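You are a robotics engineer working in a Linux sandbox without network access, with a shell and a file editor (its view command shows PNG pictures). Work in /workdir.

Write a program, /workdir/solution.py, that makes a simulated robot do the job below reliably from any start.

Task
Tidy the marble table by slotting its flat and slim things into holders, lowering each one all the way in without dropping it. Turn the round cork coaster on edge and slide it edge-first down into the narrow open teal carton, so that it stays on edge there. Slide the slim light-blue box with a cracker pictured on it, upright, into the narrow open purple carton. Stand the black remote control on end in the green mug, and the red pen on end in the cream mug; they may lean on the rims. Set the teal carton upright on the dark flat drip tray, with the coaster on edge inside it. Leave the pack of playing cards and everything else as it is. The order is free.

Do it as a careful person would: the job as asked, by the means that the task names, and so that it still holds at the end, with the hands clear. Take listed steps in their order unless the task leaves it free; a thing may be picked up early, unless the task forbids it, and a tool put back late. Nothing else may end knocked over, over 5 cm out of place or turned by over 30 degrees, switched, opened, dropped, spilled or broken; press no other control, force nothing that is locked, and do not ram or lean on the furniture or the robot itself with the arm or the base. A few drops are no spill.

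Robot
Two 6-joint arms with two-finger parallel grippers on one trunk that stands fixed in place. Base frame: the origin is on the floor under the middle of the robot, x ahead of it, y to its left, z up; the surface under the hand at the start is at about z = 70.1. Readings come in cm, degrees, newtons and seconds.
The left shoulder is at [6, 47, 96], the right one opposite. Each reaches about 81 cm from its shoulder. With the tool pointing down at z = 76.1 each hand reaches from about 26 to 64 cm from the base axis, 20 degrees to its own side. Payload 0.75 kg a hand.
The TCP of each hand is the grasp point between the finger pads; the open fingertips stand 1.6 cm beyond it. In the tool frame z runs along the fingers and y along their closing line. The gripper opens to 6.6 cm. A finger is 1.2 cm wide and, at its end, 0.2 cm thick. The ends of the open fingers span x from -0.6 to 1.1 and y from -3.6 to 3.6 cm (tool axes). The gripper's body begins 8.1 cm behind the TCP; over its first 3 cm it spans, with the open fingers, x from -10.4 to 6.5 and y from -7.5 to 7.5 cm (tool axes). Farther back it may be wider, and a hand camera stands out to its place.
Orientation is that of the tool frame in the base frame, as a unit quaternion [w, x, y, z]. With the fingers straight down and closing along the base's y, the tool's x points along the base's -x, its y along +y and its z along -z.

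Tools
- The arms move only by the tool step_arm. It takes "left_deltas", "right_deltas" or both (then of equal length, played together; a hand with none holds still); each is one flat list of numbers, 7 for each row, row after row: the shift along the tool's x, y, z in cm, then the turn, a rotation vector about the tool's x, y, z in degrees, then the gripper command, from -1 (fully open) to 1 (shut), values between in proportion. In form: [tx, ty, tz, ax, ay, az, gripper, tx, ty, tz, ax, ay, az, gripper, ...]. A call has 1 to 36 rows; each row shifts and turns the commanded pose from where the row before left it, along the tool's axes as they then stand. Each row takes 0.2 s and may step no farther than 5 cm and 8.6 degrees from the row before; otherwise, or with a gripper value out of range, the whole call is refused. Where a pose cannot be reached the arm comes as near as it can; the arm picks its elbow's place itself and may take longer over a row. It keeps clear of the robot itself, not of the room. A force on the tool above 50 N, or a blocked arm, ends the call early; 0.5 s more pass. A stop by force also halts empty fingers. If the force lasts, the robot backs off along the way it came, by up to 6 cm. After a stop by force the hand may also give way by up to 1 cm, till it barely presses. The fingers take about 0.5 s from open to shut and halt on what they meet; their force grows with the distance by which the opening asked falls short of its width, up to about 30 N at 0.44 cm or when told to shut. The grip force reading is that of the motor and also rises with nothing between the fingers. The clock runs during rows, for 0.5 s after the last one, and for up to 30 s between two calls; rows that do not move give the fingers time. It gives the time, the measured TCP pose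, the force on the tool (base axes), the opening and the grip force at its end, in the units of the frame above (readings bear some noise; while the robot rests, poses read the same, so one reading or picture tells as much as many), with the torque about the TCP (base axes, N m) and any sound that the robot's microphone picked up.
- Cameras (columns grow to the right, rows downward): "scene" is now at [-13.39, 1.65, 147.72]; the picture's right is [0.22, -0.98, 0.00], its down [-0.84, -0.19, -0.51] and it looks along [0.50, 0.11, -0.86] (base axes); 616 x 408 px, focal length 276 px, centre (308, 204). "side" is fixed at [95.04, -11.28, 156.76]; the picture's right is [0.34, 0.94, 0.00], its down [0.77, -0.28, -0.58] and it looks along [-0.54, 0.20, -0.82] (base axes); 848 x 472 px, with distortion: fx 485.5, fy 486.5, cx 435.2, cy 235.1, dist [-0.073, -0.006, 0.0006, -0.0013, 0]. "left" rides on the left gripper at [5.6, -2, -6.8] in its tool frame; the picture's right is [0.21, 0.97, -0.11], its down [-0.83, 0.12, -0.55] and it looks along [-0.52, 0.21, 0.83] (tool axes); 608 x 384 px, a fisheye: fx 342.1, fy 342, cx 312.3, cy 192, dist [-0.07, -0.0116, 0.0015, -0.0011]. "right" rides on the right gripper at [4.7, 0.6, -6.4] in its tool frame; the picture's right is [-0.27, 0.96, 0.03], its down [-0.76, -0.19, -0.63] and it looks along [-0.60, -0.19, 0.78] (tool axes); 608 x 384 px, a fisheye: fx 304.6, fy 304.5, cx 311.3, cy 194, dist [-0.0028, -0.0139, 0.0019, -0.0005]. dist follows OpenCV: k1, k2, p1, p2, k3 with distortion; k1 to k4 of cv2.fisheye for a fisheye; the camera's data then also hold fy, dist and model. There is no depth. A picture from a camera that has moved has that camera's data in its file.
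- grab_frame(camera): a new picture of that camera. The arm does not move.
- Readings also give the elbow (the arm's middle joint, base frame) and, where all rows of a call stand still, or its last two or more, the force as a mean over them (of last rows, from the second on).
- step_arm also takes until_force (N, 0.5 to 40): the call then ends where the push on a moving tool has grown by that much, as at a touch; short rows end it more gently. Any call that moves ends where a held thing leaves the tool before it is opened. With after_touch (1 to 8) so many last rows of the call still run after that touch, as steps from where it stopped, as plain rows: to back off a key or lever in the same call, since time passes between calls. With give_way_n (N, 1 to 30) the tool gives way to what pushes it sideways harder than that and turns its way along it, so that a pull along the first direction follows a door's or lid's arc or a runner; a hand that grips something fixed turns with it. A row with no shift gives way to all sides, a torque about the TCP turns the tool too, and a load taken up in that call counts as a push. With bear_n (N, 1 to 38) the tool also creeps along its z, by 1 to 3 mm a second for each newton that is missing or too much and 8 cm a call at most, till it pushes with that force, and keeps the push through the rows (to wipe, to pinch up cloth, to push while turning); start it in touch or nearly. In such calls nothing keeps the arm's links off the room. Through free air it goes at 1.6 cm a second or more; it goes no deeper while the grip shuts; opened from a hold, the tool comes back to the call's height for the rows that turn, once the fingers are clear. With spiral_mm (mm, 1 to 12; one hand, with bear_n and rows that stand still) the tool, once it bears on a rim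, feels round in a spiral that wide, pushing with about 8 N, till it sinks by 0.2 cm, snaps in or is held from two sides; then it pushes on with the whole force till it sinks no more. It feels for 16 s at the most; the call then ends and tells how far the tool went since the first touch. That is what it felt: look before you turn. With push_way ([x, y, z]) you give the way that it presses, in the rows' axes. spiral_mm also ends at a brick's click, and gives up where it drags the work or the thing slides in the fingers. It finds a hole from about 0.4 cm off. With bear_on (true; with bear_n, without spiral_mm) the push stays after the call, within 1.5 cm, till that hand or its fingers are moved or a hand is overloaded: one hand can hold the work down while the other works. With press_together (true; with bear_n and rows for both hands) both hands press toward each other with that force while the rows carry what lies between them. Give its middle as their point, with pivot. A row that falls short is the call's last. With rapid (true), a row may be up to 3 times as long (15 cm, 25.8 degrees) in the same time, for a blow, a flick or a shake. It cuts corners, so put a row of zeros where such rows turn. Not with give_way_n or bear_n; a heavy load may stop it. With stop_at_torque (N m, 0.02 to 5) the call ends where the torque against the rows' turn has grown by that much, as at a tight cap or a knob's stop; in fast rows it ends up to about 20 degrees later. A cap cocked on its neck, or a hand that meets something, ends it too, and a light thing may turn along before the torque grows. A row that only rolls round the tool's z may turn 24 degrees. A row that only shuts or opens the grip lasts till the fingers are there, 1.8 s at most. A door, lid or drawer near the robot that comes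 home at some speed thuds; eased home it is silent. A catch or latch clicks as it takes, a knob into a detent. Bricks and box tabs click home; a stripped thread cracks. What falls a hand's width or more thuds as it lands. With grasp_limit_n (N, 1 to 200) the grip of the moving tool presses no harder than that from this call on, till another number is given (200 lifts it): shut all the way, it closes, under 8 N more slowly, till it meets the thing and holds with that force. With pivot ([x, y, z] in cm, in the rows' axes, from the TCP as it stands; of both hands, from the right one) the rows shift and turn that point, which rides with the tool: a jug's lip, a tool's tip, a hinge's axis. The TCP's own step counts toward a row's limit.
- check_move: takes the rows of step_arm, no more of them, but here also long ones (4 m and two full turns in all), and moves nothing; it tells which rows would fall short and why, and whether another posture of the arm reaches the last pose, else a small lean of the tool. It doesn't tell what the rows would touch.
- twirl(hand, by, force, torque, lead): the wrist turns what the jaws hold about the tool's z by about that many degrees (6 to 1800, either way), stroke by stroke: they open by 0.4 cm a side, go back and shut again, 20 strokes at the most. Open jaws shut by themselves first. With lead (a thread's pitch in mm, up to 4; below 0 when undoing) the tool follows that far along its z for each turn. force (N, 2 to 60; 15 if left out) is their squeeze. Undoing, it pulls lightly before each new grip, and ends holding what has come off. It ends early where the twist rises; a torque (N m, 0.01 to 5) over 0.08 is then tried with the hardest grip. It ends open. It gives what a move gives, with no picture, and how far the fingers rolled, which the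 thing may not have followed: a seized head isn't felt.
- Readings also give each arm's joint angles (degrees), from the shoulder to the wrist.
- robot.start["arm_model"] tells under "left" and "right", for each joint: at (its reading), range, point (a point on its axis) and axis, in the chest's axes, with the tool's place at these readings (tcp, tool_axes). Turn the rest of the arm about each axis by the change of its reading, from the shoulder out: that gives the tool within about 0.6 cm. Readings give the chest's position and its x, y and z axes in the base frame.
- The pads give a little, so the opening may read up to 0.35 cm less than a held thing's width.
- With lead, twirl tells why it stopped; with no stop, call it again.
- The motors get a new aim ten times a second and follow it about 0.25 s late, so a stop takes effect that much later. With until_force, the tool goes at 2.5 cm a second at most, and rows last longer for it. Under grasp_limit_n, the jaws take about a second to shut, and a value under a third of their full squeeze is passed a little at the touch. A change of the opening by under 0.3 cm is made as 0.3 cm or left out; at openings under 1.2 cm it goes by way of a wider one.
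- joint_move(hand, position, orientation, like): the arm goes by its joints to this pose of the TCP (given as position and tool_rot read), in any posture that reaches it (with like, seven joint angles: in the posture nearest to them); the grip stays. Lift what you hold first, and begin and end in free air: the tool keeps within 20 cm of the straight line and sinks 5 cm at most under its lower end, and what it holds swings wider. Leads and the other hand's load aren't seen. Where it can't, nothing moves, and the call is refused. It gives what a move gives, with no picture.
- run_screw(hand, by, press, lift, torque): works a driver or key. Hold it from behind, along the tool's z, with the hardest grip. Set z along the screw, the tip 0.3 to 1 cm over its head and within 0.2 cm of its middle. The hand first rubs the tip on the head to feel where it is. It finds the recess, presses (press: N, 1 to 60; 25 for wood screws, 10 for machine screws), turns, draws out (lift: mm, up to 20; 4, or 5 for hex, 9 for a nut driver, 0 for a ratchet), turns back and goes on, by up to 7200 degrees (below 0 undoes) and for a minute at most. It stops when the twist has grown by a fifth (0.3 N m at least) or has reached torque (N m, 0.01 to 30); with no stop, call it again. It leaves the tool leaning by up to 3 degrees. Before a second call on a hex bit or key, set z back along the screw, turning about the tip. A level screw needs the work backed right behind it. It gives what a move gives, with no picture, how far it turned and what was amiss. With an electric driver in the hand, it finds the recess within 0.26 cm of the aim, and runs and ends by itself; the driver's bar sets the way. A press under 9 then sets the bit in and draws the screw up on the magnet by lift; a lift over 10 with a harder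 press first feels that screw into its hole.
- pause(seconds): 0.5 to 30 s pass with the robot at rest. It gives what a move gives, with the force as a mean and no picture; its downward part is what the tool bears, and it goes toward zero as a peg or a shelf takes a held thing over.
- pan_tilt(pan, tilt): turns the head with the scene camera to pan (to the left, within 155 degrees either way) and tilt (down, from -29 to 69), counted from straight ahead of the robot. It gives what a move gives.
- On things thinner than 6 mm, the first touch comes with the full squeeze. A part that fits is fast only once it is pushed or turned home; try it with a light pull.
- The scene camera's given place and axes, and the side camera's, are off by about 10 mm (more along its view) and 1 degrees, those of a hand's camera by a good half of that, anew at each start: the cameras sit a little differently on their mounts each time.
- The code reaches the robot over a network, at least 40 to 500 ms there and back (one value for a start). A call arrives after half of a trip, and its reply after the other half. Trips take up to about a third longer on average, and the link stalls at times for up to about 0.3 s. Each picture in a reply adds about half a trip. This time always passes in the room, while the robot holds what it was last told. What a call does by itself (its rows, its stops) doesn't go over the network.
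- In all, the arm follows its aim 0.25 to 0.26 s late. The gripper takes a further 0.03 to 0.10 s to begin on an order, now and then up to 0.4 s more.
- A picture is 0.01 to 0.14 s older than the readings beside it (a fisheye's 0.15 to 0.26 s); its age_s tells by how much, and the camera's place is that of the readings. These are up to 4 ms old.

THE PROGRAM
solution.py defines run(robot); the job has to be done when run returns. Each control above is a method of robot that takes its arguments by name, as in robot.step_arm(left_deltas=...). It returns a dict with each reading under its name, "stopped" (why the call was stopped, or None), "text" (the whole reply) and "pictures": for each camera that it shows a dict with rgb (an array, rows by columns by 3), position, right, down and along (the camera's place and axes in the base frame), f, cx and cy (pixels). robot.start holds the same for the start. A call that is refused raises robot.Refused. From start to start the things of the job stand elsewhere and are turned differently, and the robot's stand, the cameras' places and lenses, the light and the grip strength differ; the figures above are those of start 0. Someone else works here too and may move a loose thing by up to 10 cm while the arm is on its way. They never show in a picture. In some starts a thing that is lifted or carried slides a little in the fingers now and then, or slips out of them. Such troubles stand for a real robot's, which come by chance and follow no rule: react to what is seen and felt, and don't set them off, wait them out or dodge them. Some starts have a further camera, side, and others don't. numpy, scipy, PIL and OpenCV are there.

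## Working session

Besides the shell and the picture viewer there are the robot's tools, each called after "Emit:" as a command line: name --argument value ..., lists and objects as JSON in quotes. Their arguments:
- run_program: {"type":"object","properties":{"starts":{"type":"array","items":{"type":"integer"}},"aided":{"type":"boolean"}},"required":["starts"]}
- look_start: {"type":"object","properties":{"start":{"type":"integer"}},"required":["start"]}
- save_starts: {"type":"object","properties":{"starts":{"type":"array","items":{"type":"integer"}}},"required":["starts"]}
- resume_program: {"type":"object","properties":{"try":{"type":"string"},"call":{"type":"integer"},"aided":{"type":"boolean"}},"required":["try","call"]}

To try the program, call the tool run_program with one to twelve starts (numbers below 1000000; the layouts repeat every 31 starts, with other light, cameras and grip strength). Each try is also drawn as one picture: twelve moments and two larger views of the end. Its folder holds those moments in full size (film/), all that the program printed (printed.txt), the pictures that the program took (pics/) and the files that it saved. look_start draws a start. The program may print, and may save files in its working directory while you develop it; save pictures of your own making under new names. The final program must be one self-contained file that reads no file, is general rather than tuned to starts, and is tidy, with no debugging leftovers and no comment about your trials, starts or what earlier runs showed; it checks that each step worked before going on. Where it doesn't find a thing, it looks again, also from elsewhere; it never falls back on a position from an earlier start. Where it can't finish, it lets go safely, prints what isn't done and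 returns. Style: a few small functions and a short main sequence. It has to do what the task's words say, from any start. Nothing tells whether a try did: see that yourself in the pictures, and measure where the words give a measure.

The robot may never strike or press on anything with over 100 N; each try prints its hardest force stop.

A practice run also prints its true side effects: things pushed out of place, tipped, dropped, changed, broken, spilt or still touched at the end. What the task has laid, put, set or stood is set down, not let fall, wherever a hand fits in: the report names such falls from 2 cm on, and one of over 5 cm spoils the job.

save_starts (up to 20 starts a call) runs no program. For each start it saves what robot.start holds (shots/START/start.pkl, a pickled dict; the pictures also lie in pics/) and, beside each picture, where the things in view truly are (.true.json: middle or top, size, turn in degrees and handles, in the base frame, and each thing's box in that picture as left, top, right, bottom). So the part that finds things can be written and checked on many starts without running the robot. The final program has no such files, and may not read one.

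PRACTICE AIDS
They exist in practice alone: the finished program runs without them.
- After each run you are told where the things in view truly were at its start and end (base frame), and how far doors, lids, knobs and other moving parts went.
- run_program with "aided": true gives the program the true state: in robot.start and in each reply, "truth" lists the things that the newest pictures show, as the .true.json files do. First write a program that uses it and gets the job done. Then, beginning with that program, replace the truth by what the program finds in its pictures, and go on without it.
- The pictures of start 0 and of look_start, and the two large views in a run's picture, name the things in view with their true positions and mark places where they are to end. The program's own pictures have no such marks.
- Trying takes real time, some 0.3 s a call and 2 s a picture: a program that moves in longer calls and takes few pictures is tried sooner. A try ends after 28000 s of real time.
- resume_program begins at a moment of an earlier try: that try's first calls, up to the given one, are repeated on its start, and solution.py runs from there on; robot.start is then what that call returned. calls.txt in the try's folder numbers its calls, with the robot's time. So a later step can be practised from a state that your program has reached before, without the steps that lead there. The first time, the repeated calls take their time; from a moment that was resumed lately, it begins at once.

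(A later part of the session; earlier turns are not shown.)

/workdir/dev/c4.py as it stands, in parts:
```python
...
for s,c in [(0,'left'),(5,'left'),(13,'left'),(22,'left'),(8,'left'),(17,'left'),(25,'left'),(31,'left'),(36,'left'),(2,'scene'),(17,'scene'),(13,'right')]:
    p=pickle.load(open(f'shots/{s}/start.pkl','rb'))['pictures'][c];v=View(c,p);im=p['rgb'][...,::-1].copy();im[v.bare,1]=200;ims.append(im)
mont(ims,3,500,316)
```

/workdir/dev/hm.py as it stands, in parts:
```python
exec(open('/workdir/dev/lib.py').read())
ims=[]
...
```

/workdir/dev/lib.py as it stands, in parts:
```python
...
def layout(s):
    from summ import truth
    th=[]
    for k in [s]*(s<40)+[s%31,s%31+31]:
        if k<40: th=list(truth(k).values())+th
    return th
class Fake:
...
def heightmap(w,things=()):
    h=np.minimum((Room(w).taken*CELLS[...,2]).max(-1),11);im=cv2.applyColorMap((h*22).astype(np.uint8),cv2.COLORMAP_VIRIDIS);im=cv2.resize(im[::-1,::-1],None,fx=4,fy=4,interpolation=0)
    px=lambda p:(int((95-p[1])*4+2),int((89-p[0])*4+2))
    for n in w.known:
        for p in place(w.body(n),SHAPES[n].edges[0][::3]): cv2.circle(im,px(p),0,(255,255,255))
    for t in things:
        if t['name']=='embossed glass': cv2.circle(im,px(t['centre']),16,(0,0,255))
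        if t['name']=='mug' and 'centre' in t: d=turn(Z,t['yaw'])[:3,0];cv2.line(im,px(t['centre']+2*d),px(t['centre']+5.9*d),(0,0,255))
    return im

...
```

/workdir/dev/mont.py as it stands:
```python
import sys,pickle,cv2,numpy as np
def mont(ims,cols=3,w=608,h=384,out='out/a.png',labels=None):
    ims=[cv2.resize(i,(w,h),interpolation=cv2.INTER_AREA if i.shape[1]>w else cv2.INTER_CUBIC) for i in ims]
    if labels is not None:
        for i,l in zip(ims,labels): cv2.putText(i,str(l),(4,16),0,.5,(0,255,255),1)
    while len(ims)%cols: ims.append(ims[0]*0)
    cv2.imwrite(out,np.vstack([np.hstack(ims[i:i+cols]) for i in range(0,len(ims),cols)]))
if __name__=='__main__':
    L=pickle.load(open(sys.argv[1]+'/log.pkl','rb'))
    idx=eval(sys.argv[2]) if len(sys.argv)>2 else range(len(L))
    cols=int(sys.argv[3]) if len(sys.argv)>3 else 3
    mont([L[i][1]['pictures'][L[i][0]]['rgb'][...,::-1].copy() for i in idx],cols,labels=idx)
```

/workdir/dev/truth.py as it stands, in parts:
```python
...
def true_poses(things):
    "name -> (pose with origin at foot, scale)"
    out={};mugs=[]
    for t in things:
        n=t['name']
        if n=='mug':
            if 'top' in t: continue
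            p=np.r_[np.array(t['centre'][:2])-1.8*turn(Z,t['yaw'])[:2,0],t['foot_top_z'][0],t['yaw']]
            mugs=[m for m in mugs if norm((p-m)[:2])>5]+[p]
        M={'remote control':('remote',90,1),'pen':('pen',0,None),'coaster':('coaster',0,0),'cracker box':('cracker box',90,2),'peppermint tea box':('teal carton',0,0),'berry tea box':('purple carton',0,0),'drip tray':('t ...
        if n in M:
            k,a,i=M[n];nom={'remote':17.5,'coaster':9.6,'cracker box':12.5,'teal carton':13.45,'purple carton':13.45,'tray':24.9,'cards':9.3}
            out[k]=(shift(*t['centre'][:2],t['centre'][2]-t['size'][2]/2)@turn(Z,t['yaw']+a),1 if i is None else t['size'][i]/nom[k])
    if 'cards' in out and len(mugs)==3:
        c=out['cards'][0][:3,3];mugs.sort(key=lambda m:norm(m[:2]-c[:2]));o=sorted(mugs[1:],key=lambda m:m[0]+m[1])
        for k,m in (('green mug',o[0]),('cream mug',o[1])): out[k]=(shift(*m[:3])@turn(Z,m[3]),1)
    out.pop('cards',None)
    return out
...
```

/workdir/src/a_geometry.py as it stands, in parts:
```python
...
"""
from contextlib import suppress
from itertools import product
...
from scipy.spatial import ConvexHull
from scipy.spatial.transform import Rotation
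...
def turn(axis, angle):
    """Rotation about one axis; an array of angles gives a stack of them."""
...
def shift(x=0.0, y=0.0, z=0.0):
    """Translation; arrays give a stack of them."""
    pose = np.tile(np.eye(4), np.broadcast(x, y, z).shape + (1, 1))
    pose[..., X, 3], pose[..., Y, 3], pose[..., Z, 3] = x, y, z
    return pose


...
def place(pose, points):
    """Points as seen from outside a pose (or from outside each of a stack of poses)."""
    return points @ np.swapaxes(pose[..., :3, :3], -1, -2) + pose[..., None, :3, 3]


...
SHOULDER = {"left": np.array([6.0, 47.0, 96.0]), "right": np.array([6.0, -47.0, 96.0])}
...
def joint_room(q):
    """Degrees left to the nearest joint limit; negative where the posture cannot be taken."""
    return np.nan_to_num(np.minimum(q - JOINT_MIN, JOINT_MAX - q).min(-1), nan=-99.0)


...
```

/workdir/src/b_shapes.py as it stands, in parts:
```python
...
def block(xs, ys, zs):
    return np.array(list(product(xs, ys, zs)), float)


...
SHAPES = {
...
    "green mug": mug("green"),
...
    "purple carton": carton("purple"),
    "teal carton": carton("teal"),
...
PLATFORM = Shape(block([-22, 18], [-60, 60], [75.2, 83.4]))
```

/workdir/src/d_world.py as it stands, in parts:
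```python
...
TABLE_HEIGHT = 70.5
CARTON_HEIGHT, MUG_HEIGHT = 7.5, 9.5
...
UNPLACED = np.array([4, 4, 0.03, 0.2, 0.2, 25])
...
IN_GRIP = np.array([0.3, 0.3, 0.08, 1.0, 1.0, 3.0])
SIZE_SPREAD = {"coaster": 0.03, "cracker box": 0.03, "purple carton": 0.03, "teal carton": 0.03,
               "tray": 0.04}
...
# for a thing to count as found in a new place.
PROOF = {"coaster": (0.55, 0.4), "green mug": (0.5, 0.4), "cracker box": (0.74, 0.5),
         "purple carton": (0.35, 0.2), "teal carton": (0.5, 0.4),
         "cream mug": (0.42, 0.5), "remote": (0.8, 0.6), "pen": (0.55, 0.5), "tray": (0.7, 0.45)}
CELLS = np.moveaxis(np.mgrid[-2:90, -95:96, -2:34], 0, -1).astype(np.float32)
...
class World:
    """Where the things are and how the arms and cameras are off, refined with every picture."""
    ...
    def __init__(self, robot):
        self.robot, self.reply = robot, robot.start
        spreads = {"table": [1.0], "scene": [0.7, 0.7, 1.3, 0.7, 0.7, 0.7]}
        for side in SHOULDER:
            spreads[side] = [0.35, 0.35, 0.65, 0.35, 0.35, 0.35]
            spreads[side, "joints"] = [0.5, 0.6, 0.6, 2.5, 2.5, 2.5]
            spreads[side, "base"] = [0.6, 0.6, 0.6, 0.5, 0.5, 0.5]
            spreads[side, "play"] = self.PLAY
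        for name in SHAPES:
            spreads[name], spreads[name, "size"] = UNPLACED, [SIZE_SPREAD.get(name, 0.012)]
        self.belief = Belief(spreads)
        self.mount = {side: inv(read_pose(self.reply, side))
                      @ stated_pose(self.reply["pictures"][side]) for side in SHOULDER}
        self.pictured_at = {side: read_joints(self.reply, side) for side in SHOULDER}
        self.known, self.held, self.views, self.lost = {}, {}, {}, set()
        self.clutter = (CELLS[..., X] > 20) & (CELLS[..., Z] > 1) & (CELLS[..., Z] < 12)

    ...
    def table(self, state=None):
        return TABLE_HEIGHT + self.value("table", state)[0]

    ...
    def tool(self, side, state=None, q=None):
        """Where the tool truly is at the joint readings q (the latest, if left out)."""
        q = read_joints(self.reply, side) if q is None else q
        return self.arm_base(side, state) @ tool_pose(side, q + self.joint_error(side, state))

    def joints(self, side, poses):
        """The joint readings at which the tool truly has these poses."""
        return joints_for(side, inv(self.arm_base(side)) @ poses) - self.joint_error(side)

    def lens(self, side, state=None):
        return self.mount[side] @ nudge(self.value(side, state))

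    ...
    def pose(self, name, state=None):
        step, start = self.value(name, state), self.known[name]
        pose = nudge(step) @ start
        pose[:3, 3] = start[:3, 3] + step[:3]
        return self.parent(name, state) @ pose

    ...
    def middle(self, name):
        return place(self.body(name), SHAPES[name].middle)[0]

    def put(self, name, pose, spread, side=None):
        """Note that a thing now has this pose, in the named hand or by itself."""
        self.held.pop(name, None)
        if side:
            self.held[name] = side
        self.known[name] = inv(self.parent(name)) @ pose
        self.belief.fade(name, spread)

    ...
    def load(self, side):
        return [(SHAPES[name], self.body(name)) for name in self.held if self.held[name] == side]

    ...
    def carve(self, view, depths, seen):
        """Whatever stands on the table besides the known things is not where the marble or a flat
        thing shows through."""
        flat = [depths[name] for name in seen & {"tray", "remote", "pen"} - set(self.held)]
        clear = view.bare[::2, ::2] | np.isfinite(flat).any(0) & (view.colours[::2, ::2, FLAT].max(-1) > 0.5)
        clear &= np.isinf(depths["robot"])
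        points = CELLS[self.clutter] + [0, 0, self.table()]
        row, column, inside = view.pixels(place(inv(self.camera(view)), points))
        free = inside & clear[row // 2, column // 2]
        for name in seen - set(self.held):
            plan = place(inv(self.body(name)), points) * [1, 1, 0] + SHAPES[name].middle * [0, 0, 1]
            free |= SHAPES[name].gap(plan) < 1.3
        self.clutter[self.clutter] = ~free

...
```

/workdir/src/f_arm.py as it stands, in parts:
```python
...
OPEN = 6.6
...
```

View /workdir/out/b.png

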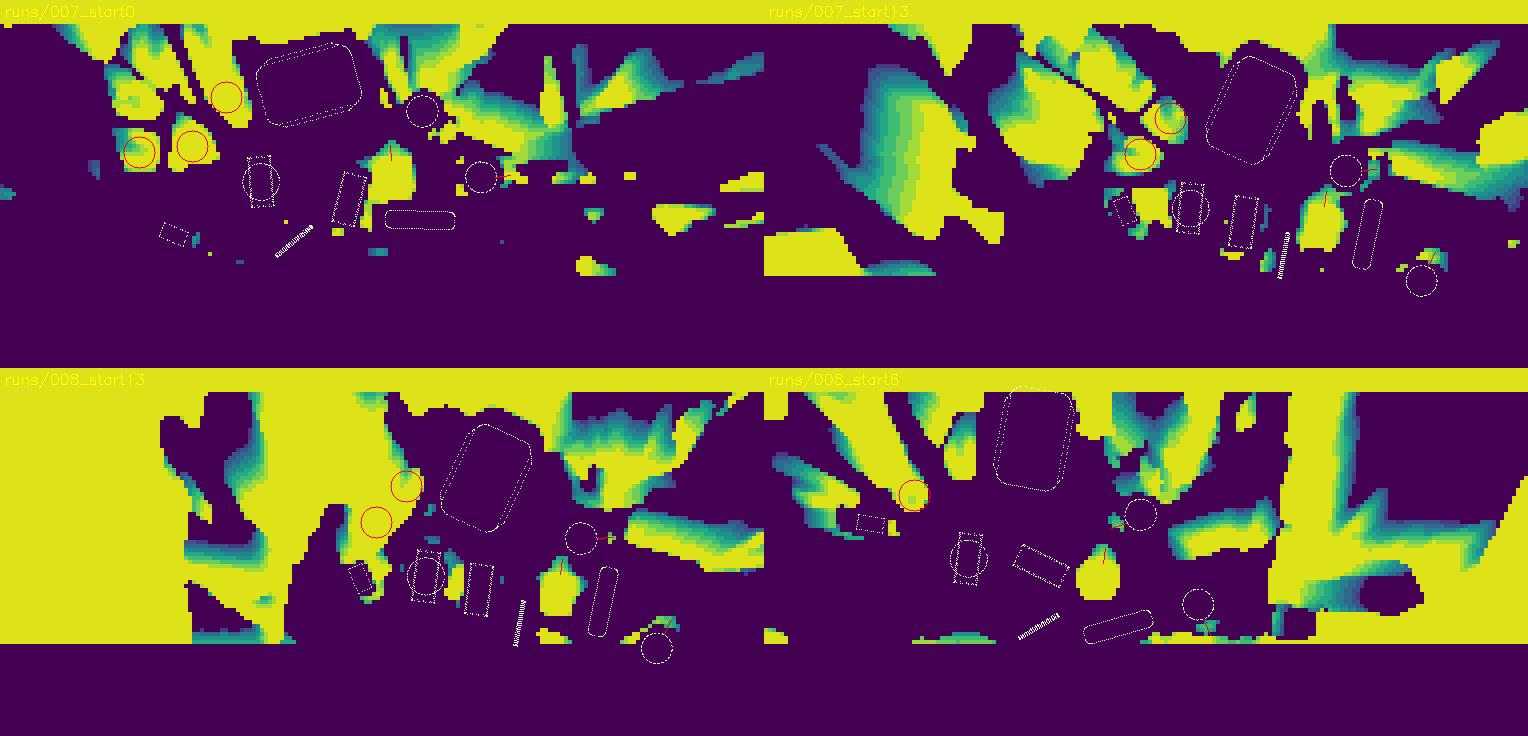

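```bash
cd /workdir && python3 - <<'E'
p='src/d_world.py'; s=open(p).read()
s=s.replace("gap(plan) < 1.3",'gap(plan) < (1.3 if "mug" in name else 2.3)').replace("[0.7, 0.7, 1.3, 0.7, 0.7, 0.7]","[1.0, 1.0, 1.3, 0.9, 0.9, 0.7]")
open(p,'w').write(s)
E
cat > src/e_room.py <<'E'
# ---------------------------------------------------------------- room to move

def lattice(xs, ys, zs, pitch):
    """Points that fill a box."""
    return block(*(np.linspace(a, b, int(np.ceil(abs(b - a) / pitch)) + 1) for a, b in (xs, ys, zs)))


def hand_points(world, side, opening):
    """Points on the hand, in the tool's axes."""
    sections = [(1.6, -0.3, 0.8, 0.2), (-0.7, -1.3, 1.4, 1.2), (-3, -2.3, 2.0, 2.1),
                (-5, -2.6, 2.7, 2.7)]
    fingers = [block([x0, x1], [-opening / 2 - thickness, opening / 2 + thickness], [z])
               for z, x0, x1, thickness in sections]
    return np.vstack([*fingers, lattice([-3.2, 3.2], [-7.5, 7.5], [-7.3, -9.7], 3.2),
                      lattice([-3.2, 3.2], [-3.2, 3.2], [-13, -22.5], 6.4),
                      lattice([-10.6, -6], [-2.4, 2.4], [-9.0, -13.6], 4.8),
                      place(world.lens(side), block([-1.1, 1.1], [-1.1, 1.1], [-2.2, 0]))])


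def squeeze(room, least, ample):
    """A cost that is 0 with ample room, rises to 1 at the least room and is endless below."""
    return np.where(room < least, np.inf, np.clip((ample - room) / (ample - least), 0, 1)**2)


def strain(q):
    """The cost of postures: near joint limits, or with the camera bracket near the forearm."""
    q = np.nan_to_num(q)
    bracket = np.maximum(104 - q[..., 4], 140 - np.abs(q[..., 5]))
    return squeeze(np.minimum(joint_room(q), bracket), 0, 12) + squeeze(q[..., 4], 8, 30)


class Room:
    """How far each place is from what is known to be solid, and from what may be so."""

    def __init__(self, world, without=None):
        self.world, self.floor = world, np.array([0, 0, world.table()])
        nodes = CELLS + self.floor
        solid = PLATFORM.gap(nodes)
        for name in set(world.known) - set(world.held) - world.lost - {without}:
            near = np.abs(nodes - world.middle(name)).max(-1) < SHAPES[name].size.max() / 2 + 6
            gap = SHAPES[name].gap(place(inv(world.body(name)), nodes[near]))
            solid[near] = np.minimum(solid[near], gap)
        overhung = np.minimum.accumulate(solid[..., ::-1], axis=-1)[..., ::-1]
        self.solid = np.minimum(overhung, CELLS[..., Z] + 0.4)
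        taken = gaussian_filter(world.clutter.astype(np.float32), 0.9) > 0.38
        taken |= (CELLS[..., X] > 83) & (CELLS[..., Z] < 28)
        self.doubtful = distance_transform_edt(~taken) - distance_transform_edt(taken)

    def gap(self, field, points):
        index = np.moveaxis(points - self.floor - CELLS[0, 0, 0], -1, 0)
        return map_coordinates(field, index, order=1, mode="nearest")

    def clearance(self, side, q):
        """The clearance of the hand and of what it holds, in each of the postures q."""
        world = self.world
        points = [hand_points(world, side, world.reply[f"{side}_width"])]
        points += [place(inv(world.tool(side)) @ body, shape.edges[0][::4])
                   for shape, body in world.load(side)]
        points = place(world.tool(side, q=q), np.vstack(points))
        return self.gap(np.minimum(self.solid, self.doubtful), points).min(-1)

    def crowding(self, points, allowance=0.0):
        """The cost of having each set of points where it is."""
        solid, doubtful = ((self.gap(field, points) + allowance).min(-1)
                           for field in (self.solid, self.doubtful))
        return 2 * squeeze(solid, 0.7, 2.3) + np.maximum(2 - doubtful, 0)**2

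    def cost(self, side, tools, opening, back, rise):
        """The cost of tool poses that are left by backing off or by rising."""
        tools = np.array([tools, tools @ shift(z=-back), shift(z=rise) @ tools])
        q = self.world.joints(side, tools)
        cost = np.where(np.ptp(q, axis=0).max(-1) < 70, strain(q).max(0), np.inf)
        points, able = hand_points(self.world, side, opening), np.flatnonzero(np.isfinite(cost))
        fingertips = 0.42 * np.maximum(points[:, Z] + 3.5, 0)
        for some in np.array_split(able, len(able) // 2000 + 1):
            placed = place(tools.reshape(3, -1, 4, 4)[:2 if back else 1, some], points)
            cost.flat[some] += self.crowding(placed, fingertips).max(0)
        return cost


E
cat > src/g_plan.py <<'E'
# ---------------------------------------------------------------- choosing grasps and goals

# For each thing: its holder, the opening to take it with, the grip force (N), the width that
# the shut fingers read, and how far it is lowered into the holder.
Job = namedtuple("Job", "holder opening force width depth")
JOBS = {
    "teal carton": Job("tray", 3.6, 10, 0.25, 2.5),
    "coaster": Job("teal carton", 4.0, 25, 0.5, 7.2),
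    "cracker box": Job("purple carton", OPEN, 9, 3.75, 7.2),
    "remote": Job("green mug", OPEN, 30, 4.5, 8.8),
    "pen": Job("cream mug", 3.6, 20, 0.9, 8.8),
}
Plan = namedtuple("Plan", "cost side approach hold goal")
FROM_ABOVE = turn(Y, 180) @ shift(-0.27, 0, -1.6)
CARTON_FLOOR, MUG_FLOOR, TRAY_FLOOR = 0.3, 0.7, 0.3
LIFT, BACK_OFF, RELAY_COST = 13.0, 4.0, 2.5


def choices(*options):
    """Every combination of the options, as one array for each of them."""
    return np.array(list(product(*options)), float).T


def upright_grasps(x, y, z, pitches):
    """Holds with the fingertips at these places and the pads along the thing's length."""
    x, y, pitch, flip = choices(x, y, pitches, [0, 180])
    tips = shift(x, y, z + 0.5 * np.abs(np.sin(np.radians(pitch))))
    return tips, turn(Y, pitch) @ turn(Z, flip) @ FROM_ABOVE, x, pitch


def rim_grasps(world):
    """Holds on the coaster's faces, where it overhangs the carton that it lies on."""
    carton = inv(world.pose("coaster")) @ world.pose("purple carton")
    side, heading, flip = choices([0, 180], range(-60, 61, 15), [0, 180])
    walls = carton @ turn(Z, side) @ shift(y=3.1 * world.size("purple carton"))
    tips = walls @ shift(inv(walls)[:, X, 3], 0.5 * np.abs(np.sin(np.radians(heading))))
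    tips[:, Z, 3] = SHAPES["coaster"].middle[Z]
    bite = 4.8 * world.size("coaster") - norm(tips[:, :2, 3], axis=1)
    return (tips @ turn(Z, heading), turn(X, -90) @ turn(Z, flip) @ FROM_ABOVE,
            2 * squeeze(bite, 0.7, 1.9))


def grasps(world, name):
    """Tool poses in the thing's axes: the holds, for each hold the slightly askew poses from which
    the closing fingers pull the thing into it, and the costs of those."""
    size, askew, extra = world.size(name), np.eye(4)[None], np.zeros(1)
    if name == "coaster":
        tips, hands, cost = rim_grasps(world)
        askew, extra = turn(X, [17, 23, 30, 37]), np.array([0, 0.1, 0.4, 1.2])
    elif name == "teal carton":
        tips, hands, x, pitch = upright_grasps([-2, 0, 2], [-2.8 * size, 2.8 * size],
                                               CARTON_HEIGHT * size - 2.4, range(-45, 46, 15))
        slant = np.radians(pitch)
        to_end_wall = 6.2 - np.abs(x + 2.2 * np.tan(slant)) - 1.5 / np.cos(slant)
        cost = squeeze(to_end_wall, 0.8, 2) + 0.1 * np.abs(x) + (pitch / 80)**2
    elif name == "cracker box":
        tips, hands, x, pitch = upright_grasps([0], [0], 12.5 * size - 3, range(-60, 61, 15))
        cost = (pitch / 80)**2
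    elif name == "pen":
        tips, hands, x, pitch = upright_grasps([-3.3, 3.3], [0], -0.15, range(-48, 49, 12))
        cost = (pitch / 120)**2
    else:
        tips, hands, x, pitch = upright_grasps([-4.5, -2.5, 2.5, 4.5], [0], 0.1, range(-48, 49, 12))
        yaw, roll = choices([0, -12, 12], [0, -9, 9])
        askew = shift(z=np.abs(roll) / 22) @ turn(Z, yaw) @ turn(X, roll)
        cost, extra = (pitch / 120)**2 + (x / 6)**2, np.abs(yaw) / 24 + np.abs(roll) / 12
    return tips @ hands, tips[:, None] @ askew @ hands[:, None], cost[:, None] + extra


def seats(world, name):
    """Poses in its holder's axes in which a thing is all the way in, and their costs."""
    size, shape = world.size(name), SHAPES[name]
    centred = shift(*-size * shape.middle)
    if name == "teal carton":
        x, y, yaw = choices(np.arange(-3, 3.1, 1.5), np.arange(-3, 3.1, 1.5), range(0, 360, 12))
        poses = shift(x, y, TRAY_FLOOR) @ turn(Z, yaw)
        to_rim = ([11.3, 6.9] - np.abs(place(poses, size * shape.corners)[..., :2])).min((1, 2))
        return poses[to_rim > 0.3], 1.5 * squeeze(to_rim[to_rim > 0.3], 0.3, 2.5)
    if name == "cracker box":
        x, yaw = choices([-1.7, 0, 1.7], [0, 180])
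        return shift(x, 0, CARTON_FLOOR) @ turn(Z, yaw), 0.2 * np.abs(x)
    if name == "coaster":
        face, spin = choices([-90, 90], range(0, 360, 10))
        poses = shift(z=CARTON_FLOOR + 4.8 * size) @ turn(X, face) @ turn(Z, spin) @ centred
        return poses, np.zeros(len(poses))
    most, length = (20, 14.2) if name == "pen" else (10, 17.5)
    yaw, lean, end = choices(range(0, 360, 15), np.linspace(-most, most, 5), [-1, 1])
    foot = turn(Z, yaw) @ shift(-4.4 * np.tan(np.radians(lean)), 0, MUG_FLOOR)
    standing = turn(Y, lean + 90 * end) @ shift(-end * length / 2, 0, -shape.middle[Z])
    return foot @ standing, 0.8 * (lean / most)**2


def taking_cost(world, room, name, side, tools):
    back = BACK_OFF if name == "coaster" else 0
    return room.cost(side, tools, JOBS[name].opening, back, LIFT)


def setting_cost(room, name, side, tools):
    return room.cost(side, tools, JOBS[name].opening, BACK_OFF, JOBS[name].depth + 5)


def ways_to_take(world, room, name, side):
    """For each hold: the hold, the best pose to close the fingers in, and its cost."""
    holds, approaches, cost = grasps(world, name)
    palm = hand_points(world, side, 0)
    palm = place(holds, palm[palm[:, Z] < -5.5]) / world.size(name)
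    cost = (cost + squeeze(SHAPES[name].gap(palm).min(-1), 0.3, 1.2)[:, None]
            + taking_cost(world, room, name, side, world.pose(name) @ approaches))
    return holds, approaches[range(len(holds)), cost.argmin(1)], cost.min(1)


def goals_for(world, room, name):
    """Where a thing may end; the carton goes where the coaster can still be slotted into it."""
    poses, cost = seats(world, name)
    poses = world.pose(JOBS[name].holder) @ poses
    if name == "teal carton" and {"coaster", "purple carton"} <= set(world.known) - set(world.inside):
        onward = []
        for side in SHOULDER:
            holds, _, taking = ways_to_take(world, Room(world, "coaster"), "coaster", side)
            tools = poses[:, None] @ seats(world, "coaster")[0] @ holds[taking.argmin()]
            onward.append(min(taking.min(), 6) + setting_cost(room, "coaster", side, tools).min(1))
        cost = cost + np.minimum(np.min(onward, axis=0), 12)
    return poses, cost


def free_spots(world, room, name):
    """Poses on the bare table, among the other things, in which a thing can be set down."""
    middles = np.array([world.middle(other)[:2] for other in world.known])
    x, y, yaw = choices(range(26, 58, 4), range(-60, 61, 4), range(0, 360, 20))
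    among = Delaunay(middles).find_simplex(np.c_[x, y]) >= 0
    poses = (shift(x, y, world.table()) @ turn(Z, yaw))[among]
    outline = place(poses, SHAPES[name].points[::8] * [1.15, 1, 0] + [0, 0, 2])
    flat_things = [SHAPES[other].gap(place(inv(world.body(other)), outline - [0, 0, 1.5])).min(-1)
                   for other in world.known if other != name]
    return poses[(room.crowding(outline) < 0.1) & (np.min(flat_things, axis=0) > 3)]


def cheapest(ways, goals, setting):
    plans = []
    for side, (holds, approaches, taking) in ways.items():
        total = taking + setting[side]
        goal, hold = np.unravel_index(total.argmin(), total.shape)
        plans.append(Plan(total.min(), side, approaches[hold], holds[hold], goals[goal]))
    return min(plans, key=lambda plan: plan.cost)


def make_plan(world, name):
    """The best way into the holder. Where there is no good one, the plan's goal is a spot on the
    table from which there is; otherwise the goal is left open until the thing is in the hand."""
    room = Room(world, name)
    ways = {side: ways_to_take(world, room, name, side) for side in SHOULDER}
    holds, (goals, cost) = ways["left"][0], goals_for(world, room, name)
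    setting = {side: cost[:, None] + setting_cost(room, name, side, goals[:, None] @ holds)
               for side in SHOULDER}
    direct = cheapest(ways, goals, setting)._replace(goal=None)
    spots = [] if direct.cost < RELAY_COST + 1 or name in ("coaster", "teal carton") else free_spots(world, room, name)
    if not len(spots):
        return direct
    at_spots = {side: taking_cost(world, room, name, side, spots[:, None] @ holds) for side in SHOULDER}
    onward = np.min([at_spots[side] + setting[side].min(0) for side in SHOULDER], axis=(0, 2))
    relay = cheapest(ways, spots, {side: at_spots[side] + 1.5 * onward[:, None] + RELAY_COST
                                   for side in SHOULDER})
    return min(direct, relay, key=lambda plan: plan.cost)


E
sed -i 's/^from contextlib/from collections import namedtuple\nfrom contextlib/; s/import ConvexHull/import ConvexHull, Delaunay/' src/a_geometry.py
sed -i 's/self.known, self.held, self.views, self.lost = {}, {}, {}, set()/self.known, self.held, self.inside, self.views, self.lost = {}, {}, {}, {}, set()/' src/d_world.py
sed -i 's/(Room(w).taken\*/((Room(w).doubtful<0)*/' dev/lib.py
cat >> dev/lib.py <<'E'
def true_world(s):
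    st=pickle.load(open(f'shots/{s}/start.pkl','rb'));th=layout(s);TP=true_poses(th);w=World(Fake(st))
    tops=[t['top'] for t in th if t['name']=='mug' and 'top' in t];c=[t for t in th if t['name']=='pack of cards'][0]
    z=TP['purple carton'][0][2,3]
    if 'green mug' not in TP:
        ms=tops+[np.array(t['centre'])-1.8*turn(Z,t['yaw'])[:3,0] for t in th if t['name']=='mug' and 'centre' in t]
        ms=sorted([m for m in ms if norm(np.subtract(m,c['centre'])[:2])>4],key=lambda m:m[0]+m[1]);TP['green mug']=(shift(*ms[0][:2],z),1);TP['cream mug']=(shift(*ms[-1][:2],z),1)
    w.belief.mean[w.belief.slots['table']]=z-TABLE_HEIGHT
    for n,(P,k) in TP.items():
        P=P.copy();P[2,3]=z+(7.5 if n=='coaster' else 0);w.put(n,P,UNPLACED);w.belief.mean[w.belief.slots[n,'size']]=k-1
    w.clutter[:]=False
    for t in th:
        if 'centre' not in t or 'yaw' not in t: continue
        L=place(inv(shift(*t['centre'][:2],0)@turn(Z,t['yaw'])),CELLS.reshape(-1,3)).reshape(CELLS.shape);x,y,h=np.moveaxis(L,-1,0)
        if t['name']=='embossed glass': w.clutter|=(np.hypot(x,y)<5)&(h<11.5)
        if t['name']=='mug':
            w.clutter|=(x>2.5)&(x<6.5)&(abs(y)<1.5)&(h<9)
            if norm(np.subtract(t['centre'],c['centre'])[:2])<5: w.clutter|=(np.hypot(x+1.8,y)<4.7)&(h<11.5)
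        if t['name'] in('pack of cards','crisp box'): w.clutter|=(abs(x)<t['size'][0]/2+.7)&(abs(y)<t['size'][1]/2+.7)&(h<(11.5 if 'pack' in t['name'] else 7))
    return w
E
cat > dev/p1.py <<'E'
exec(open('/workdir/dev/lib.py').read())
for s in eval(sys.argv[1]):
    try: w=true_world(s)
    except Exception as e: print(s,'?',e);continue
    o=[];t=time.time()
    for n in JOBS:
        if n not in w.known: o.append(n[:4]+' ?');continue
        for k in range(3):
            p=make_plan(w,n);T=w.pose(n)@p.approach
            o.append(f'{n[:4]} {p.side[0].upper()} {p.cost:.1f}'+(' RELAY' if p.goal is not None else ''))
            if not np.isfinite(p.cost): break
            if p.goal is None:
                r=Room(w,n);g,c=goals_for(w,r,n);w.put(n,g[np.argmin(c+setting_cost(r,n,p.side,g@p.hold))],UNPLACED);break
            w.put(n,p.goal,UNPLACED)
    print(s,' | '.join(o),f'{time.time()-t:.0f}s',flush=True)
E
export OMP_NUM_THREADS=1; (python3 dev/p1.py "range(0,16)" > out/p1a.txt 2>&1 &  python3 dev/p1.py "range(16,31)" > out/p1b.txt 2>&1; wait); cat out/p1a.txt out/p1b.txt
```

```text
0 teal L 1.0 | coas L 0.4 | crac L 0.0 | remo R 0.2 | pen L 2.6 RELAY | pen R 0.1 3s
1 teal L 0.9 | coas L 0.2 | crac L 0.0 | remo R 0.8 | pen R 0.4 3s
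2 teal L 1.3 | coas L 0.3 | crac L 0.0 | remo R 2.4 | pen L 1.9 3s
3 teal L 1.1 | coas L 0.3 | crac L 0.0 | remo R 0.9 | pen R 0.0 3s
4 teal L 0.5 | coas L 0.2 | crac L 0.0 | remo L 0.8 | pen L 2.5 3s
5 teal L 0.3 | coas L 0.1 | crac L 0.0 | remo L 0.3 | pen L 3.4 RELAY | pen L 0.0 3s
6 teal L 0.3 | coas L 0.1 | crac L 0.0 | remo R 1.4 | pen L 23.9 3s
7 teal L 0.9 | coas L 0.2 | crac L 0.0 | remo R 1.2 | pen L 1.9 3s
8 teal L 0.4 | coas L 0.4 | crac L 0.6 | remo L inf | pen L 0.9 3s
9 teal L 0.8 | coas L 0.5 | crac L 0.0 | remo R 1.1 | pen R 0.3 3s
10 teal L 0.4 | coas L 0.4 | crac L 0.0 | remo R 0.2 | pen R 1.4 2s
11 teal L 0.7 | coas L 0.4 | crac L 0.0 | remo L inf | pen L 1.2 3s
12 teal L 2.1 | coas L 0.8 | crac L 0.0 | remo R 1.2 | pen L inf 3s
13 teal R 1.1 | coas R 0.1 | crac R 0.1 | remo R 1.4 | pen R 19.8 RELAY | pen R 0.0 3s
14 teal L 0.6 | coas L 0.1 | crac L 0.0 | remo R 2.7 | pen R 1.2 3s
15 teal L 0.4 | coas L 0.2 | crac L 0.0 | remo R 0.3 | pen L 1.0 3s
16 teal L 1.9 | coas L 0.2 | crac L 0.0 | remo R 0.3 | pen R 0.8 2s
17 teal L 0.4 | coas L 0.2 | crac L 0.0 | remo R 0.3 | pen R 0.0 3s
18 teal L 1.4 | coas L 0.4 | crac L 0.0 | remo R 1.8 | pen L 1.1 2s
19 teal L 0.7 | coas L 0.4 | crac L 0.0 | remo R 1.1 | pen L 2.5 3s
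20 teal L 1.3 | coas L 0.4 | crac L 0.0 | remo R 0.2 | pen R 0.4 3s
21 teal L 0.6 | coas L 0.5 | crac L 0.0 | remo R 0.4 | pen R 1.0 2s
22 teal L 1.8 | coas L 0.6 | crac L 0.0 | remo R 0.8 | pen R 0.5 2s
23 teal L 1.0 | coas L 0.2 | crac L 0.0 | remo L 17.0 RELAY | remo R 0.4 | pen L 1.4 3s
24 teal L 1.2 | coas L 0.5 | crac L 0.0 | remo R 3.3 | pen R 10.7 3s
25 teal L 1.7 | coas L 0.5 | crac L 0.0 | remo R 0.3 | pen R 0.3 3s
26 teal R 1.2 | coas R 0.1 | crac L 2.5 RELAY | crac R 0.0 | remo R 0.2 | pen R 0.0 3s
27 teal L 2.1 | coas L 0.4 | crac L 0.0 | remo R 0.3 | pen R 0.5 3s
28 teal L 2.3 | coas L 0.5 | crac L 0.0 | remo R 0.4 | pen R 0.0 3s
29 teal L 0.8 | coas L 0.5 | crac L 0.0 | remo R 0.6 | pen R 0.7 3s
30 teal R 2.0 | coas R 0.1 | crac L 0.0 | remo R 1.0 | pen R 0.3 3s
```

```bash
cd /workdir && wc -l src/*.py dev/*.py && cat src/a_geometry.py src/b_shapes.py
```

```text
  117 src/a_geometry.py
  150 src/b_shapes.py
  164 src/c_view.py
  364 src/d_world.py
   80 src/e_room.py
  145 src/f_arm.py
  165 src/g_plan.py
   38 src/h_jobs.py
   20 dev/c1.py
   15 dev/c2.py
   17 dev/c3.py
    5 dev/c4.py
   38 dev/cam.py
   14 dev/e1.py
   28 dev/e2.py
   30 dev/e3.py
   23 dev/e4.py
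   11 dev/e5.py
   39 dev/e6.py
   34 dev/e7.py
   24 dev/e8.py
   36 dev/e9.py
    6 dev/hm.py
   29 dev/hooks.py
   50 dev/lib.py
   12 dev/mont.py
    6 dev/ov.py
   15 dev/p1.py
   19 dev/plan.py
   17 dev/summ.py
    4 dev/t1.py
   43 dev/truth.py
    8 dev/w1.py
   17 dev/w2.py
   13 dev/w3.py
   24 dev/x1.py
   65 dev/xlib.py
 1885 total
"""Tidy the marble table: slot the coaster, cracker box, remote and pen into their holders.

Lengths are in cm, angles in degrees, poses are 4x4 matrices in the base frame.
"""
from collections import namedtuple
from contextlib import suppress
from itertools import product

import cv2
import numpy as np
from numpy.linalg import inv, norm
from scipy.ndimage import distance_transform_edt, gaussian_filter, grey_erosion, map_coordinates
from scipy.spatial import ConvexHull, Delaunay
from scipy.spatial.transform import Rotation

X, Y, Z = 0, 1, 2


# ---------------------------------------------------------------- poses and kinematics

def turn(axis, angle):
    """Rotation about one axis; an array of angles gives a stack of them."""
    a = np.radians(np.asarray(angle, float))
    pose = np.tile(np.eye(4), a.shape + (1, 1))
    i, j = (axis + 1) % 3, (axis + 2) % 3
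    pose[..., i, i] = pose[..., j, j] = np.cos(a)
    pose[..., j, i], pose[..., i, j] = np.sin(a), -np.sin(a)
    return pose


def shift(x=0.0, y=0.0, z=0.0):
    """Translation; arrays give a stack of them."""
    pose = np.tile(np.eye(4), np.broadcast(x, y, z).shape + (1, 1))
    pose[..., X, 3], pose[..., Y, 3], pose[..., Z, 3] = x, y, z
    return pose


def nudge(step):
    """The pose for a shift and a rotation vector (six numbers)."""
    pose = np.eye(4)
    pose[:3, :3], pose[:3, 3] = cv2.Rodrigues(np.radians(step[3:6]))[0], step[:3]
    return pose


def step_between(first, second):
    """The six numbers that lead from one pose to another, in the axes of the first."""
    step = inv(first) @ second
    return np.r_[step[:3, 3], Rotation.from_matrix(step[:3, :3]).as_rotvec(degrees=True)]


def place(pose, points):
    """Points as seen from outside a pose (or from outside each of a stack of poses)."""
    return points @ np.swapaxes(pose[..., :3, :3], -1, -2) + pose[..., None, :3, 3]


def unit(vectors):
    return vectors / (norm(vectors, axis=-1, keepdims=True) + 1e-9)


def wrap(angle):
    return (angle + 180) % 360 - 180


SHOULDER = {"left": np.array([6.0, 47.0, 96.0]), "right": np.array([6.0, -47.0, 96.0])}
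UPPER_ARM, ELBOW_OFFSET, FOREARM, HAND = 30.0, 6.0, 30.0, 20.0
JOINT_MIN = np.array([-120.0, -60.0, 30.0, -170.0, 8.0, -170.0])
JOINT_MAX = np.array([120.0, 68.0, 165.0, 170.0, 122.0, 170.0])


def links(side, q):
    """Poses of the elbow, the wrist and the tool for joint angles q."""
    q = np.moveaxis(np.asarray(q), -1, 0)
    elbow = (shift(*SHOULDER[side]) @ turn(Z, q[0]) @ turn(Y, q[1])
             @ shift(ELBOW_OFFSET, 0, UPPER_ARM) @ turn(Y, q[2]))
    wrist = elbow @ shift(z=FOREARM) @ turn(Z, q[3]) @ turn(Y, q[4])
    return elbow, wrist, wrist @ turn(Z, q[5]) @ shift(z=HAND)


def tool_pose(side, q):
    return links(side, q)[2]


def joints_for(side, pose):
    """Joint angles (elbow up, wrist bent forward) for tool poses; NaN beyond reach."""
    w = pose[..., :3, 3] - HAND * pose[..., :3, Z] - SHOULDER[side]
    span, upper = norm(w, axis=-1), np.hypot(UPPER_ARM, ELBOW_OFFSET)
    waist = np.degrees(np.arctan2(w[..., Y], w[..., X]))
    slope = np.arccos(w[..., Z] / span)
    with np.errstate(invalid="ignore"):
        rise = np.arccos((upper**2 + span**2 - FOREARM**2) / (2 * upper * span))
        drop = np.arccos((FOREARM**2 + span**2 - upper**2) / (2 * FOREARM * span))
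        shoulder = np.degrees(slope - rise - np.arctan2(ELBOW_OFFSET, UPPER_ARM))
        pitch = np.degrees(slope + drop)
        m = turn(Y, -pitch) @ turn(Z, -waist) @ pose
        wrist = np.degrees([np.arctan2(m[..., Y, Z], m[..., X, Z]),
                            np.arccos(np.clip(m[..., Z, Z], -1, 1)),
                            np.arctan2(m[..., Z, Y], -m[..., Z, X])])
    return np.stack([waist, shoulder, pitch - shoulder, *wrist], axis=-1)


def joint_room(q):
    """Degrees left to the nearest joint limit; negative where the posture cannot be taken."""
    return np.nan_to_num(np.minimum(q - JOINT_MIN, JOINT_MAX - q).min(-1), nan=-99.0)


def read_joints(reply, side):
    """The six joint angles of a reply, counted the same way round for both arms."""
    q = np.array(reply[f"{side}_joint angles"])[[0, 1, 3, 4, 5, 6]]
    return q * [-1, 1, 1, -1, 1, -1] if side == "left" else q


def read_pose(reply, side):
    pose = shift(*reply[f"{side}_position"])
    pose[:3, :3] = Rotation.from_quat(np.roll(reply[f"{side}_tool_rot"], -1)).as_matrix()
    return pose


# ---------------------------------------------------------------- shapes

# Hue (from, to), saturation (from, to) and brightness (from, to) against the grey marble.
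COLOURS = {
    "red": (-28, 20, 0.18, 9, 0.15, 9),
    "purple": (15, 88, 0.10, 9, 0.05, 9),
    "light blue": (92, 138, 0.14, 0.64, 0.20, 9),
    "slate": (135, 192, 0.09, 0.58, -1, 0.58),
    "teal": (164, 212, 0.16, 9, 0.15, 9),
    "green": (208, 245, 0.20, 9, 0.08, 9),
    "cork": (-76, -36, 0.31, 9, 0.15, 9),
    "cream": (-98, -46, 0.075, 0.36, 0.22, 9),
    "card": (-88, -28, 0.06, 0.34, 0.05, 9),
    "black": (-200, 200, -1, 0.13, -1, 0.64),
    "marble": (-200, 200, -1, 0.10, 0.66, 9),
}
COLOUR_INDEX = {None: -1, **{name: i for i, name in enumerate(COLOURS)}}


class Shape:
    """A convex body. paint is its colour, or a function of a point and its face's normal;
    rough is how far the real outline may lie off this one; headings are the turns worth trying."""

    def __init__(self, corners, paint=None, rough=0.08, halo=0.0, headings=range(0, 180, 20)):
        hull = ConvexHull(corners)
        self.rough, self.headings = rough, headings
        self.corners = hull.points[hull.vertices]
        self.planes = np.unique(hull.equations.round(4), axis=0)
        self.middle = (self.corners.min(0) + self.corners.max(0)) / 2
        self.size = np.ptp(self.corners, axis=0)
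        self.paint = paint if callable(paint) else lambda point, normal: paint
        self.sample_faces(hull, halo)
        self.sample_edges(hull)

    def sample_faces(self, hull, halo, count=400):
        """Spread points over the faces, and a halo of points round a flat body."""
        random = np.random.default_rng(0)
        facets = hull.points[hull.simplices]
        area = norm(np.cross(facets[:, 1] - facets[:, 0], facets[:, 2] - facets[:, 0]), axis=1)
        chosen = np.searchsorted(area.cumsum() / area.sum(), (np.arange(count) + 0.5) / count)
        self.points = np.einsum("nk,nki->ni", random.dirichlet([1, 1, 1], count), facets[chosen])
        self.normals = hull.equations[chosen, :3]
        self.colours = np.array([COLOUR_INDEX[self.paint(*sample)]
                                 for sample in zip(self.points, self.normals)])
        self.main_colour = np.bincount(self.colours[self.colours >= 0], minlength=1).argmax()
        waist = self.points[np.abs(self.normals[:, Z]) < 0.7] - self.middle
        waist = waist[::max(1, len(waist) // 40)] if halo else waist[:0]
        self.halo = self.middle + waist * (1 + 2 * halo / self.size) * [1, 1, 0]

    def sample_edges(self, hull, spacing=0.5):
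        """Spread points along the border of each face, anticlockwise as seen from outside."""
        samples = []
        for facet, k in product(range(len(hull.simplices)), range(3)):
            own, other = hull.equations[[facet, hull.neighbors[facet, k]], :3]
            apex, start, end = hull.points[np.roll(hull.simplices[facet], -k)]
            if own @ other > 0.9999:
                continue
            way = unit(end - start) * np.sign(np.cross(end - start, apex - start) @ own)
            count = int(np.clip(round(norm(end - start) / spacing), 1, 30))
            for part in (np.arange(count) + 0.5) / count:
                point = start + part * (end - start)
                colour, beyond = self.paint(point, own), self.paint(point, other)
                border = beyond not in (colour, None)
                samples.append((point, way, own, other, COLOUR_INDEX[colour], border))
        self.edges = [np.array(column) for column in zip(*samples)]

    def gap(self, points):
        """How far points lie outside the body (negative inside)."""
        return (points @ self.planes[:, :3].T + self.planes[:, 3]).max(-1)

    def hit(self, eye, rays):
        """Distance at which each ray from the eye enters the body (inf if it misses)."""
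        slope = rays @ self.planes[:, :3].T + 1e-9
        crossing = -(self.planes[:, :3] @ eye + self.planes[:, 3]) / slope
        enter = np.where(slope < 0, crossing, 0).max(-1)
        return np.where(enter < np.where(slope > 0, crossing, np.inf).min(-1), enter, np.inf)


def block(xs, ys, zs):
    return np.array(list(product(xs, ys, zs)), float)


def slab(length, width, zs, radius=0.0):
    """Corners of a centred rectangle with rounded corners at each of the heights zs."""
    angles = np.radians(np.arange(0, 360, 15) + 7.5)
    ring = np.c_[np.cos(angles), np.sin(angles)]
    ring = radius * 1.006 * ring + np.sign(ring) * (np.array([length, width]) / 2 - radius)
    return np.array([(x, y, z) for z in zs for x, y in ring])


def carton(colour):
    def paint(point, normal):
        if abs(normal[Z]) > 0.9:
            return "card" if normal[Z] > 0 else None
        label = abs(normal[X]) > 0.7 and normal[Z] < 0.05
        return None if label or point[Z] < 0.3 else colour
    return Shape(np.r_[slab(13.0, 5.85, [0, 4.4]), slab(12.4, 5.25, [7.5])], paint, rough=0.14)


def mug(colour):
    def paint(point, normal):
        return "cream" if normal[Z] > 0.9 else colour
    return Shape(slab(7.75, 7.75, [0.3, 9.45], 3.87), paint, headings=[0])


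def cracker_box():
    def paint(point, normal):
        pictured = abs(normal[X]) > 0.9 and 0.4 < point[Z] < 6
        return None if pictured else "light blue"
    return Shape(slab(6.7, 3.82, [0, 12.5]), paint)


def pen():
    def paint(point, normal):
        return "red" if point[X] < 2 else "black"
    barrel = place(shift(z=0.5) @ turn(Y, 90), slab(1, 1, [-6.3, 5.4], 0.5))
    return Shape(barrel, paint, halo=0.8, headings=range(0, 360, 8))


def finger(sign):
    """The tapering end of a finger, measured from its pad."""
    sections = np.r_[block([-0.22, 0.76], [0, 0.15], [1.6]), block([-1.79, 1.97], [0.4], [-3]),
                     block([-2.3, 1.69], [2.12], [-3])]
    return Shape(sections * [1, sign, 1], rough=0.01,
                 paint=lambda point, normal: "black" if point[Z] > -1.5 else None)


SHAPES = {
    "coaster": Shape(slab(9.55, 9.55, [0, 0.6], 4.77), "cork", headings=[0]),
    "green mug": mug("green"),
    "cracker box": cracker_box(),
    "purple carton": carton("purple"),
    "teal carton": carton("teal"),
    "cream mug": mug("cream"),
    "remote": Shape(slab(17.5, 4.5, [0.3, 1.4], 1.4), "black", rough=0.12, halo=1.2),
    "pen": pen(),
    "tray": Shape(np.r_[slab(24.8, 15.3, [0.5, 1.5], 3), slab(16.4, 17.6, [0.5, 1.3])],
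                  "slate", rough=0.35, halo=1.5),
}
FINGERS = {sign: finger(sign) for sign in (-1, 1)}
KNUCKLES = {sign: Shape(block([-2.6, 3.0], [0.5 * sign, 2.8 * sign], [-3.0, -7.3]))
            for sign in (-1, 1)}
PALM = [Shape(block([-3.2, 3.2], [-7.5, 7.5], [-7.3, -9.7])),
        Shape(block([-3.2, 3.2], [-3.2, 3.2], [-9.7, -22.5])),
        Shape(block([-10.6, -3.2], [-2.4, 2.4], [-9.0, -13.6]))]
ARM = Shape(block([-3, 3], [-3.5, 3.5], [-2, 31]))
FOOT = Shape(np.r_[slab(19, 19, [-12.6, -5], 9.5), slab(10, 10, [2], 5)])
PLATFORM = Shape(block([-22, 18], [-60, 60], [75.2, 83.4]))
```

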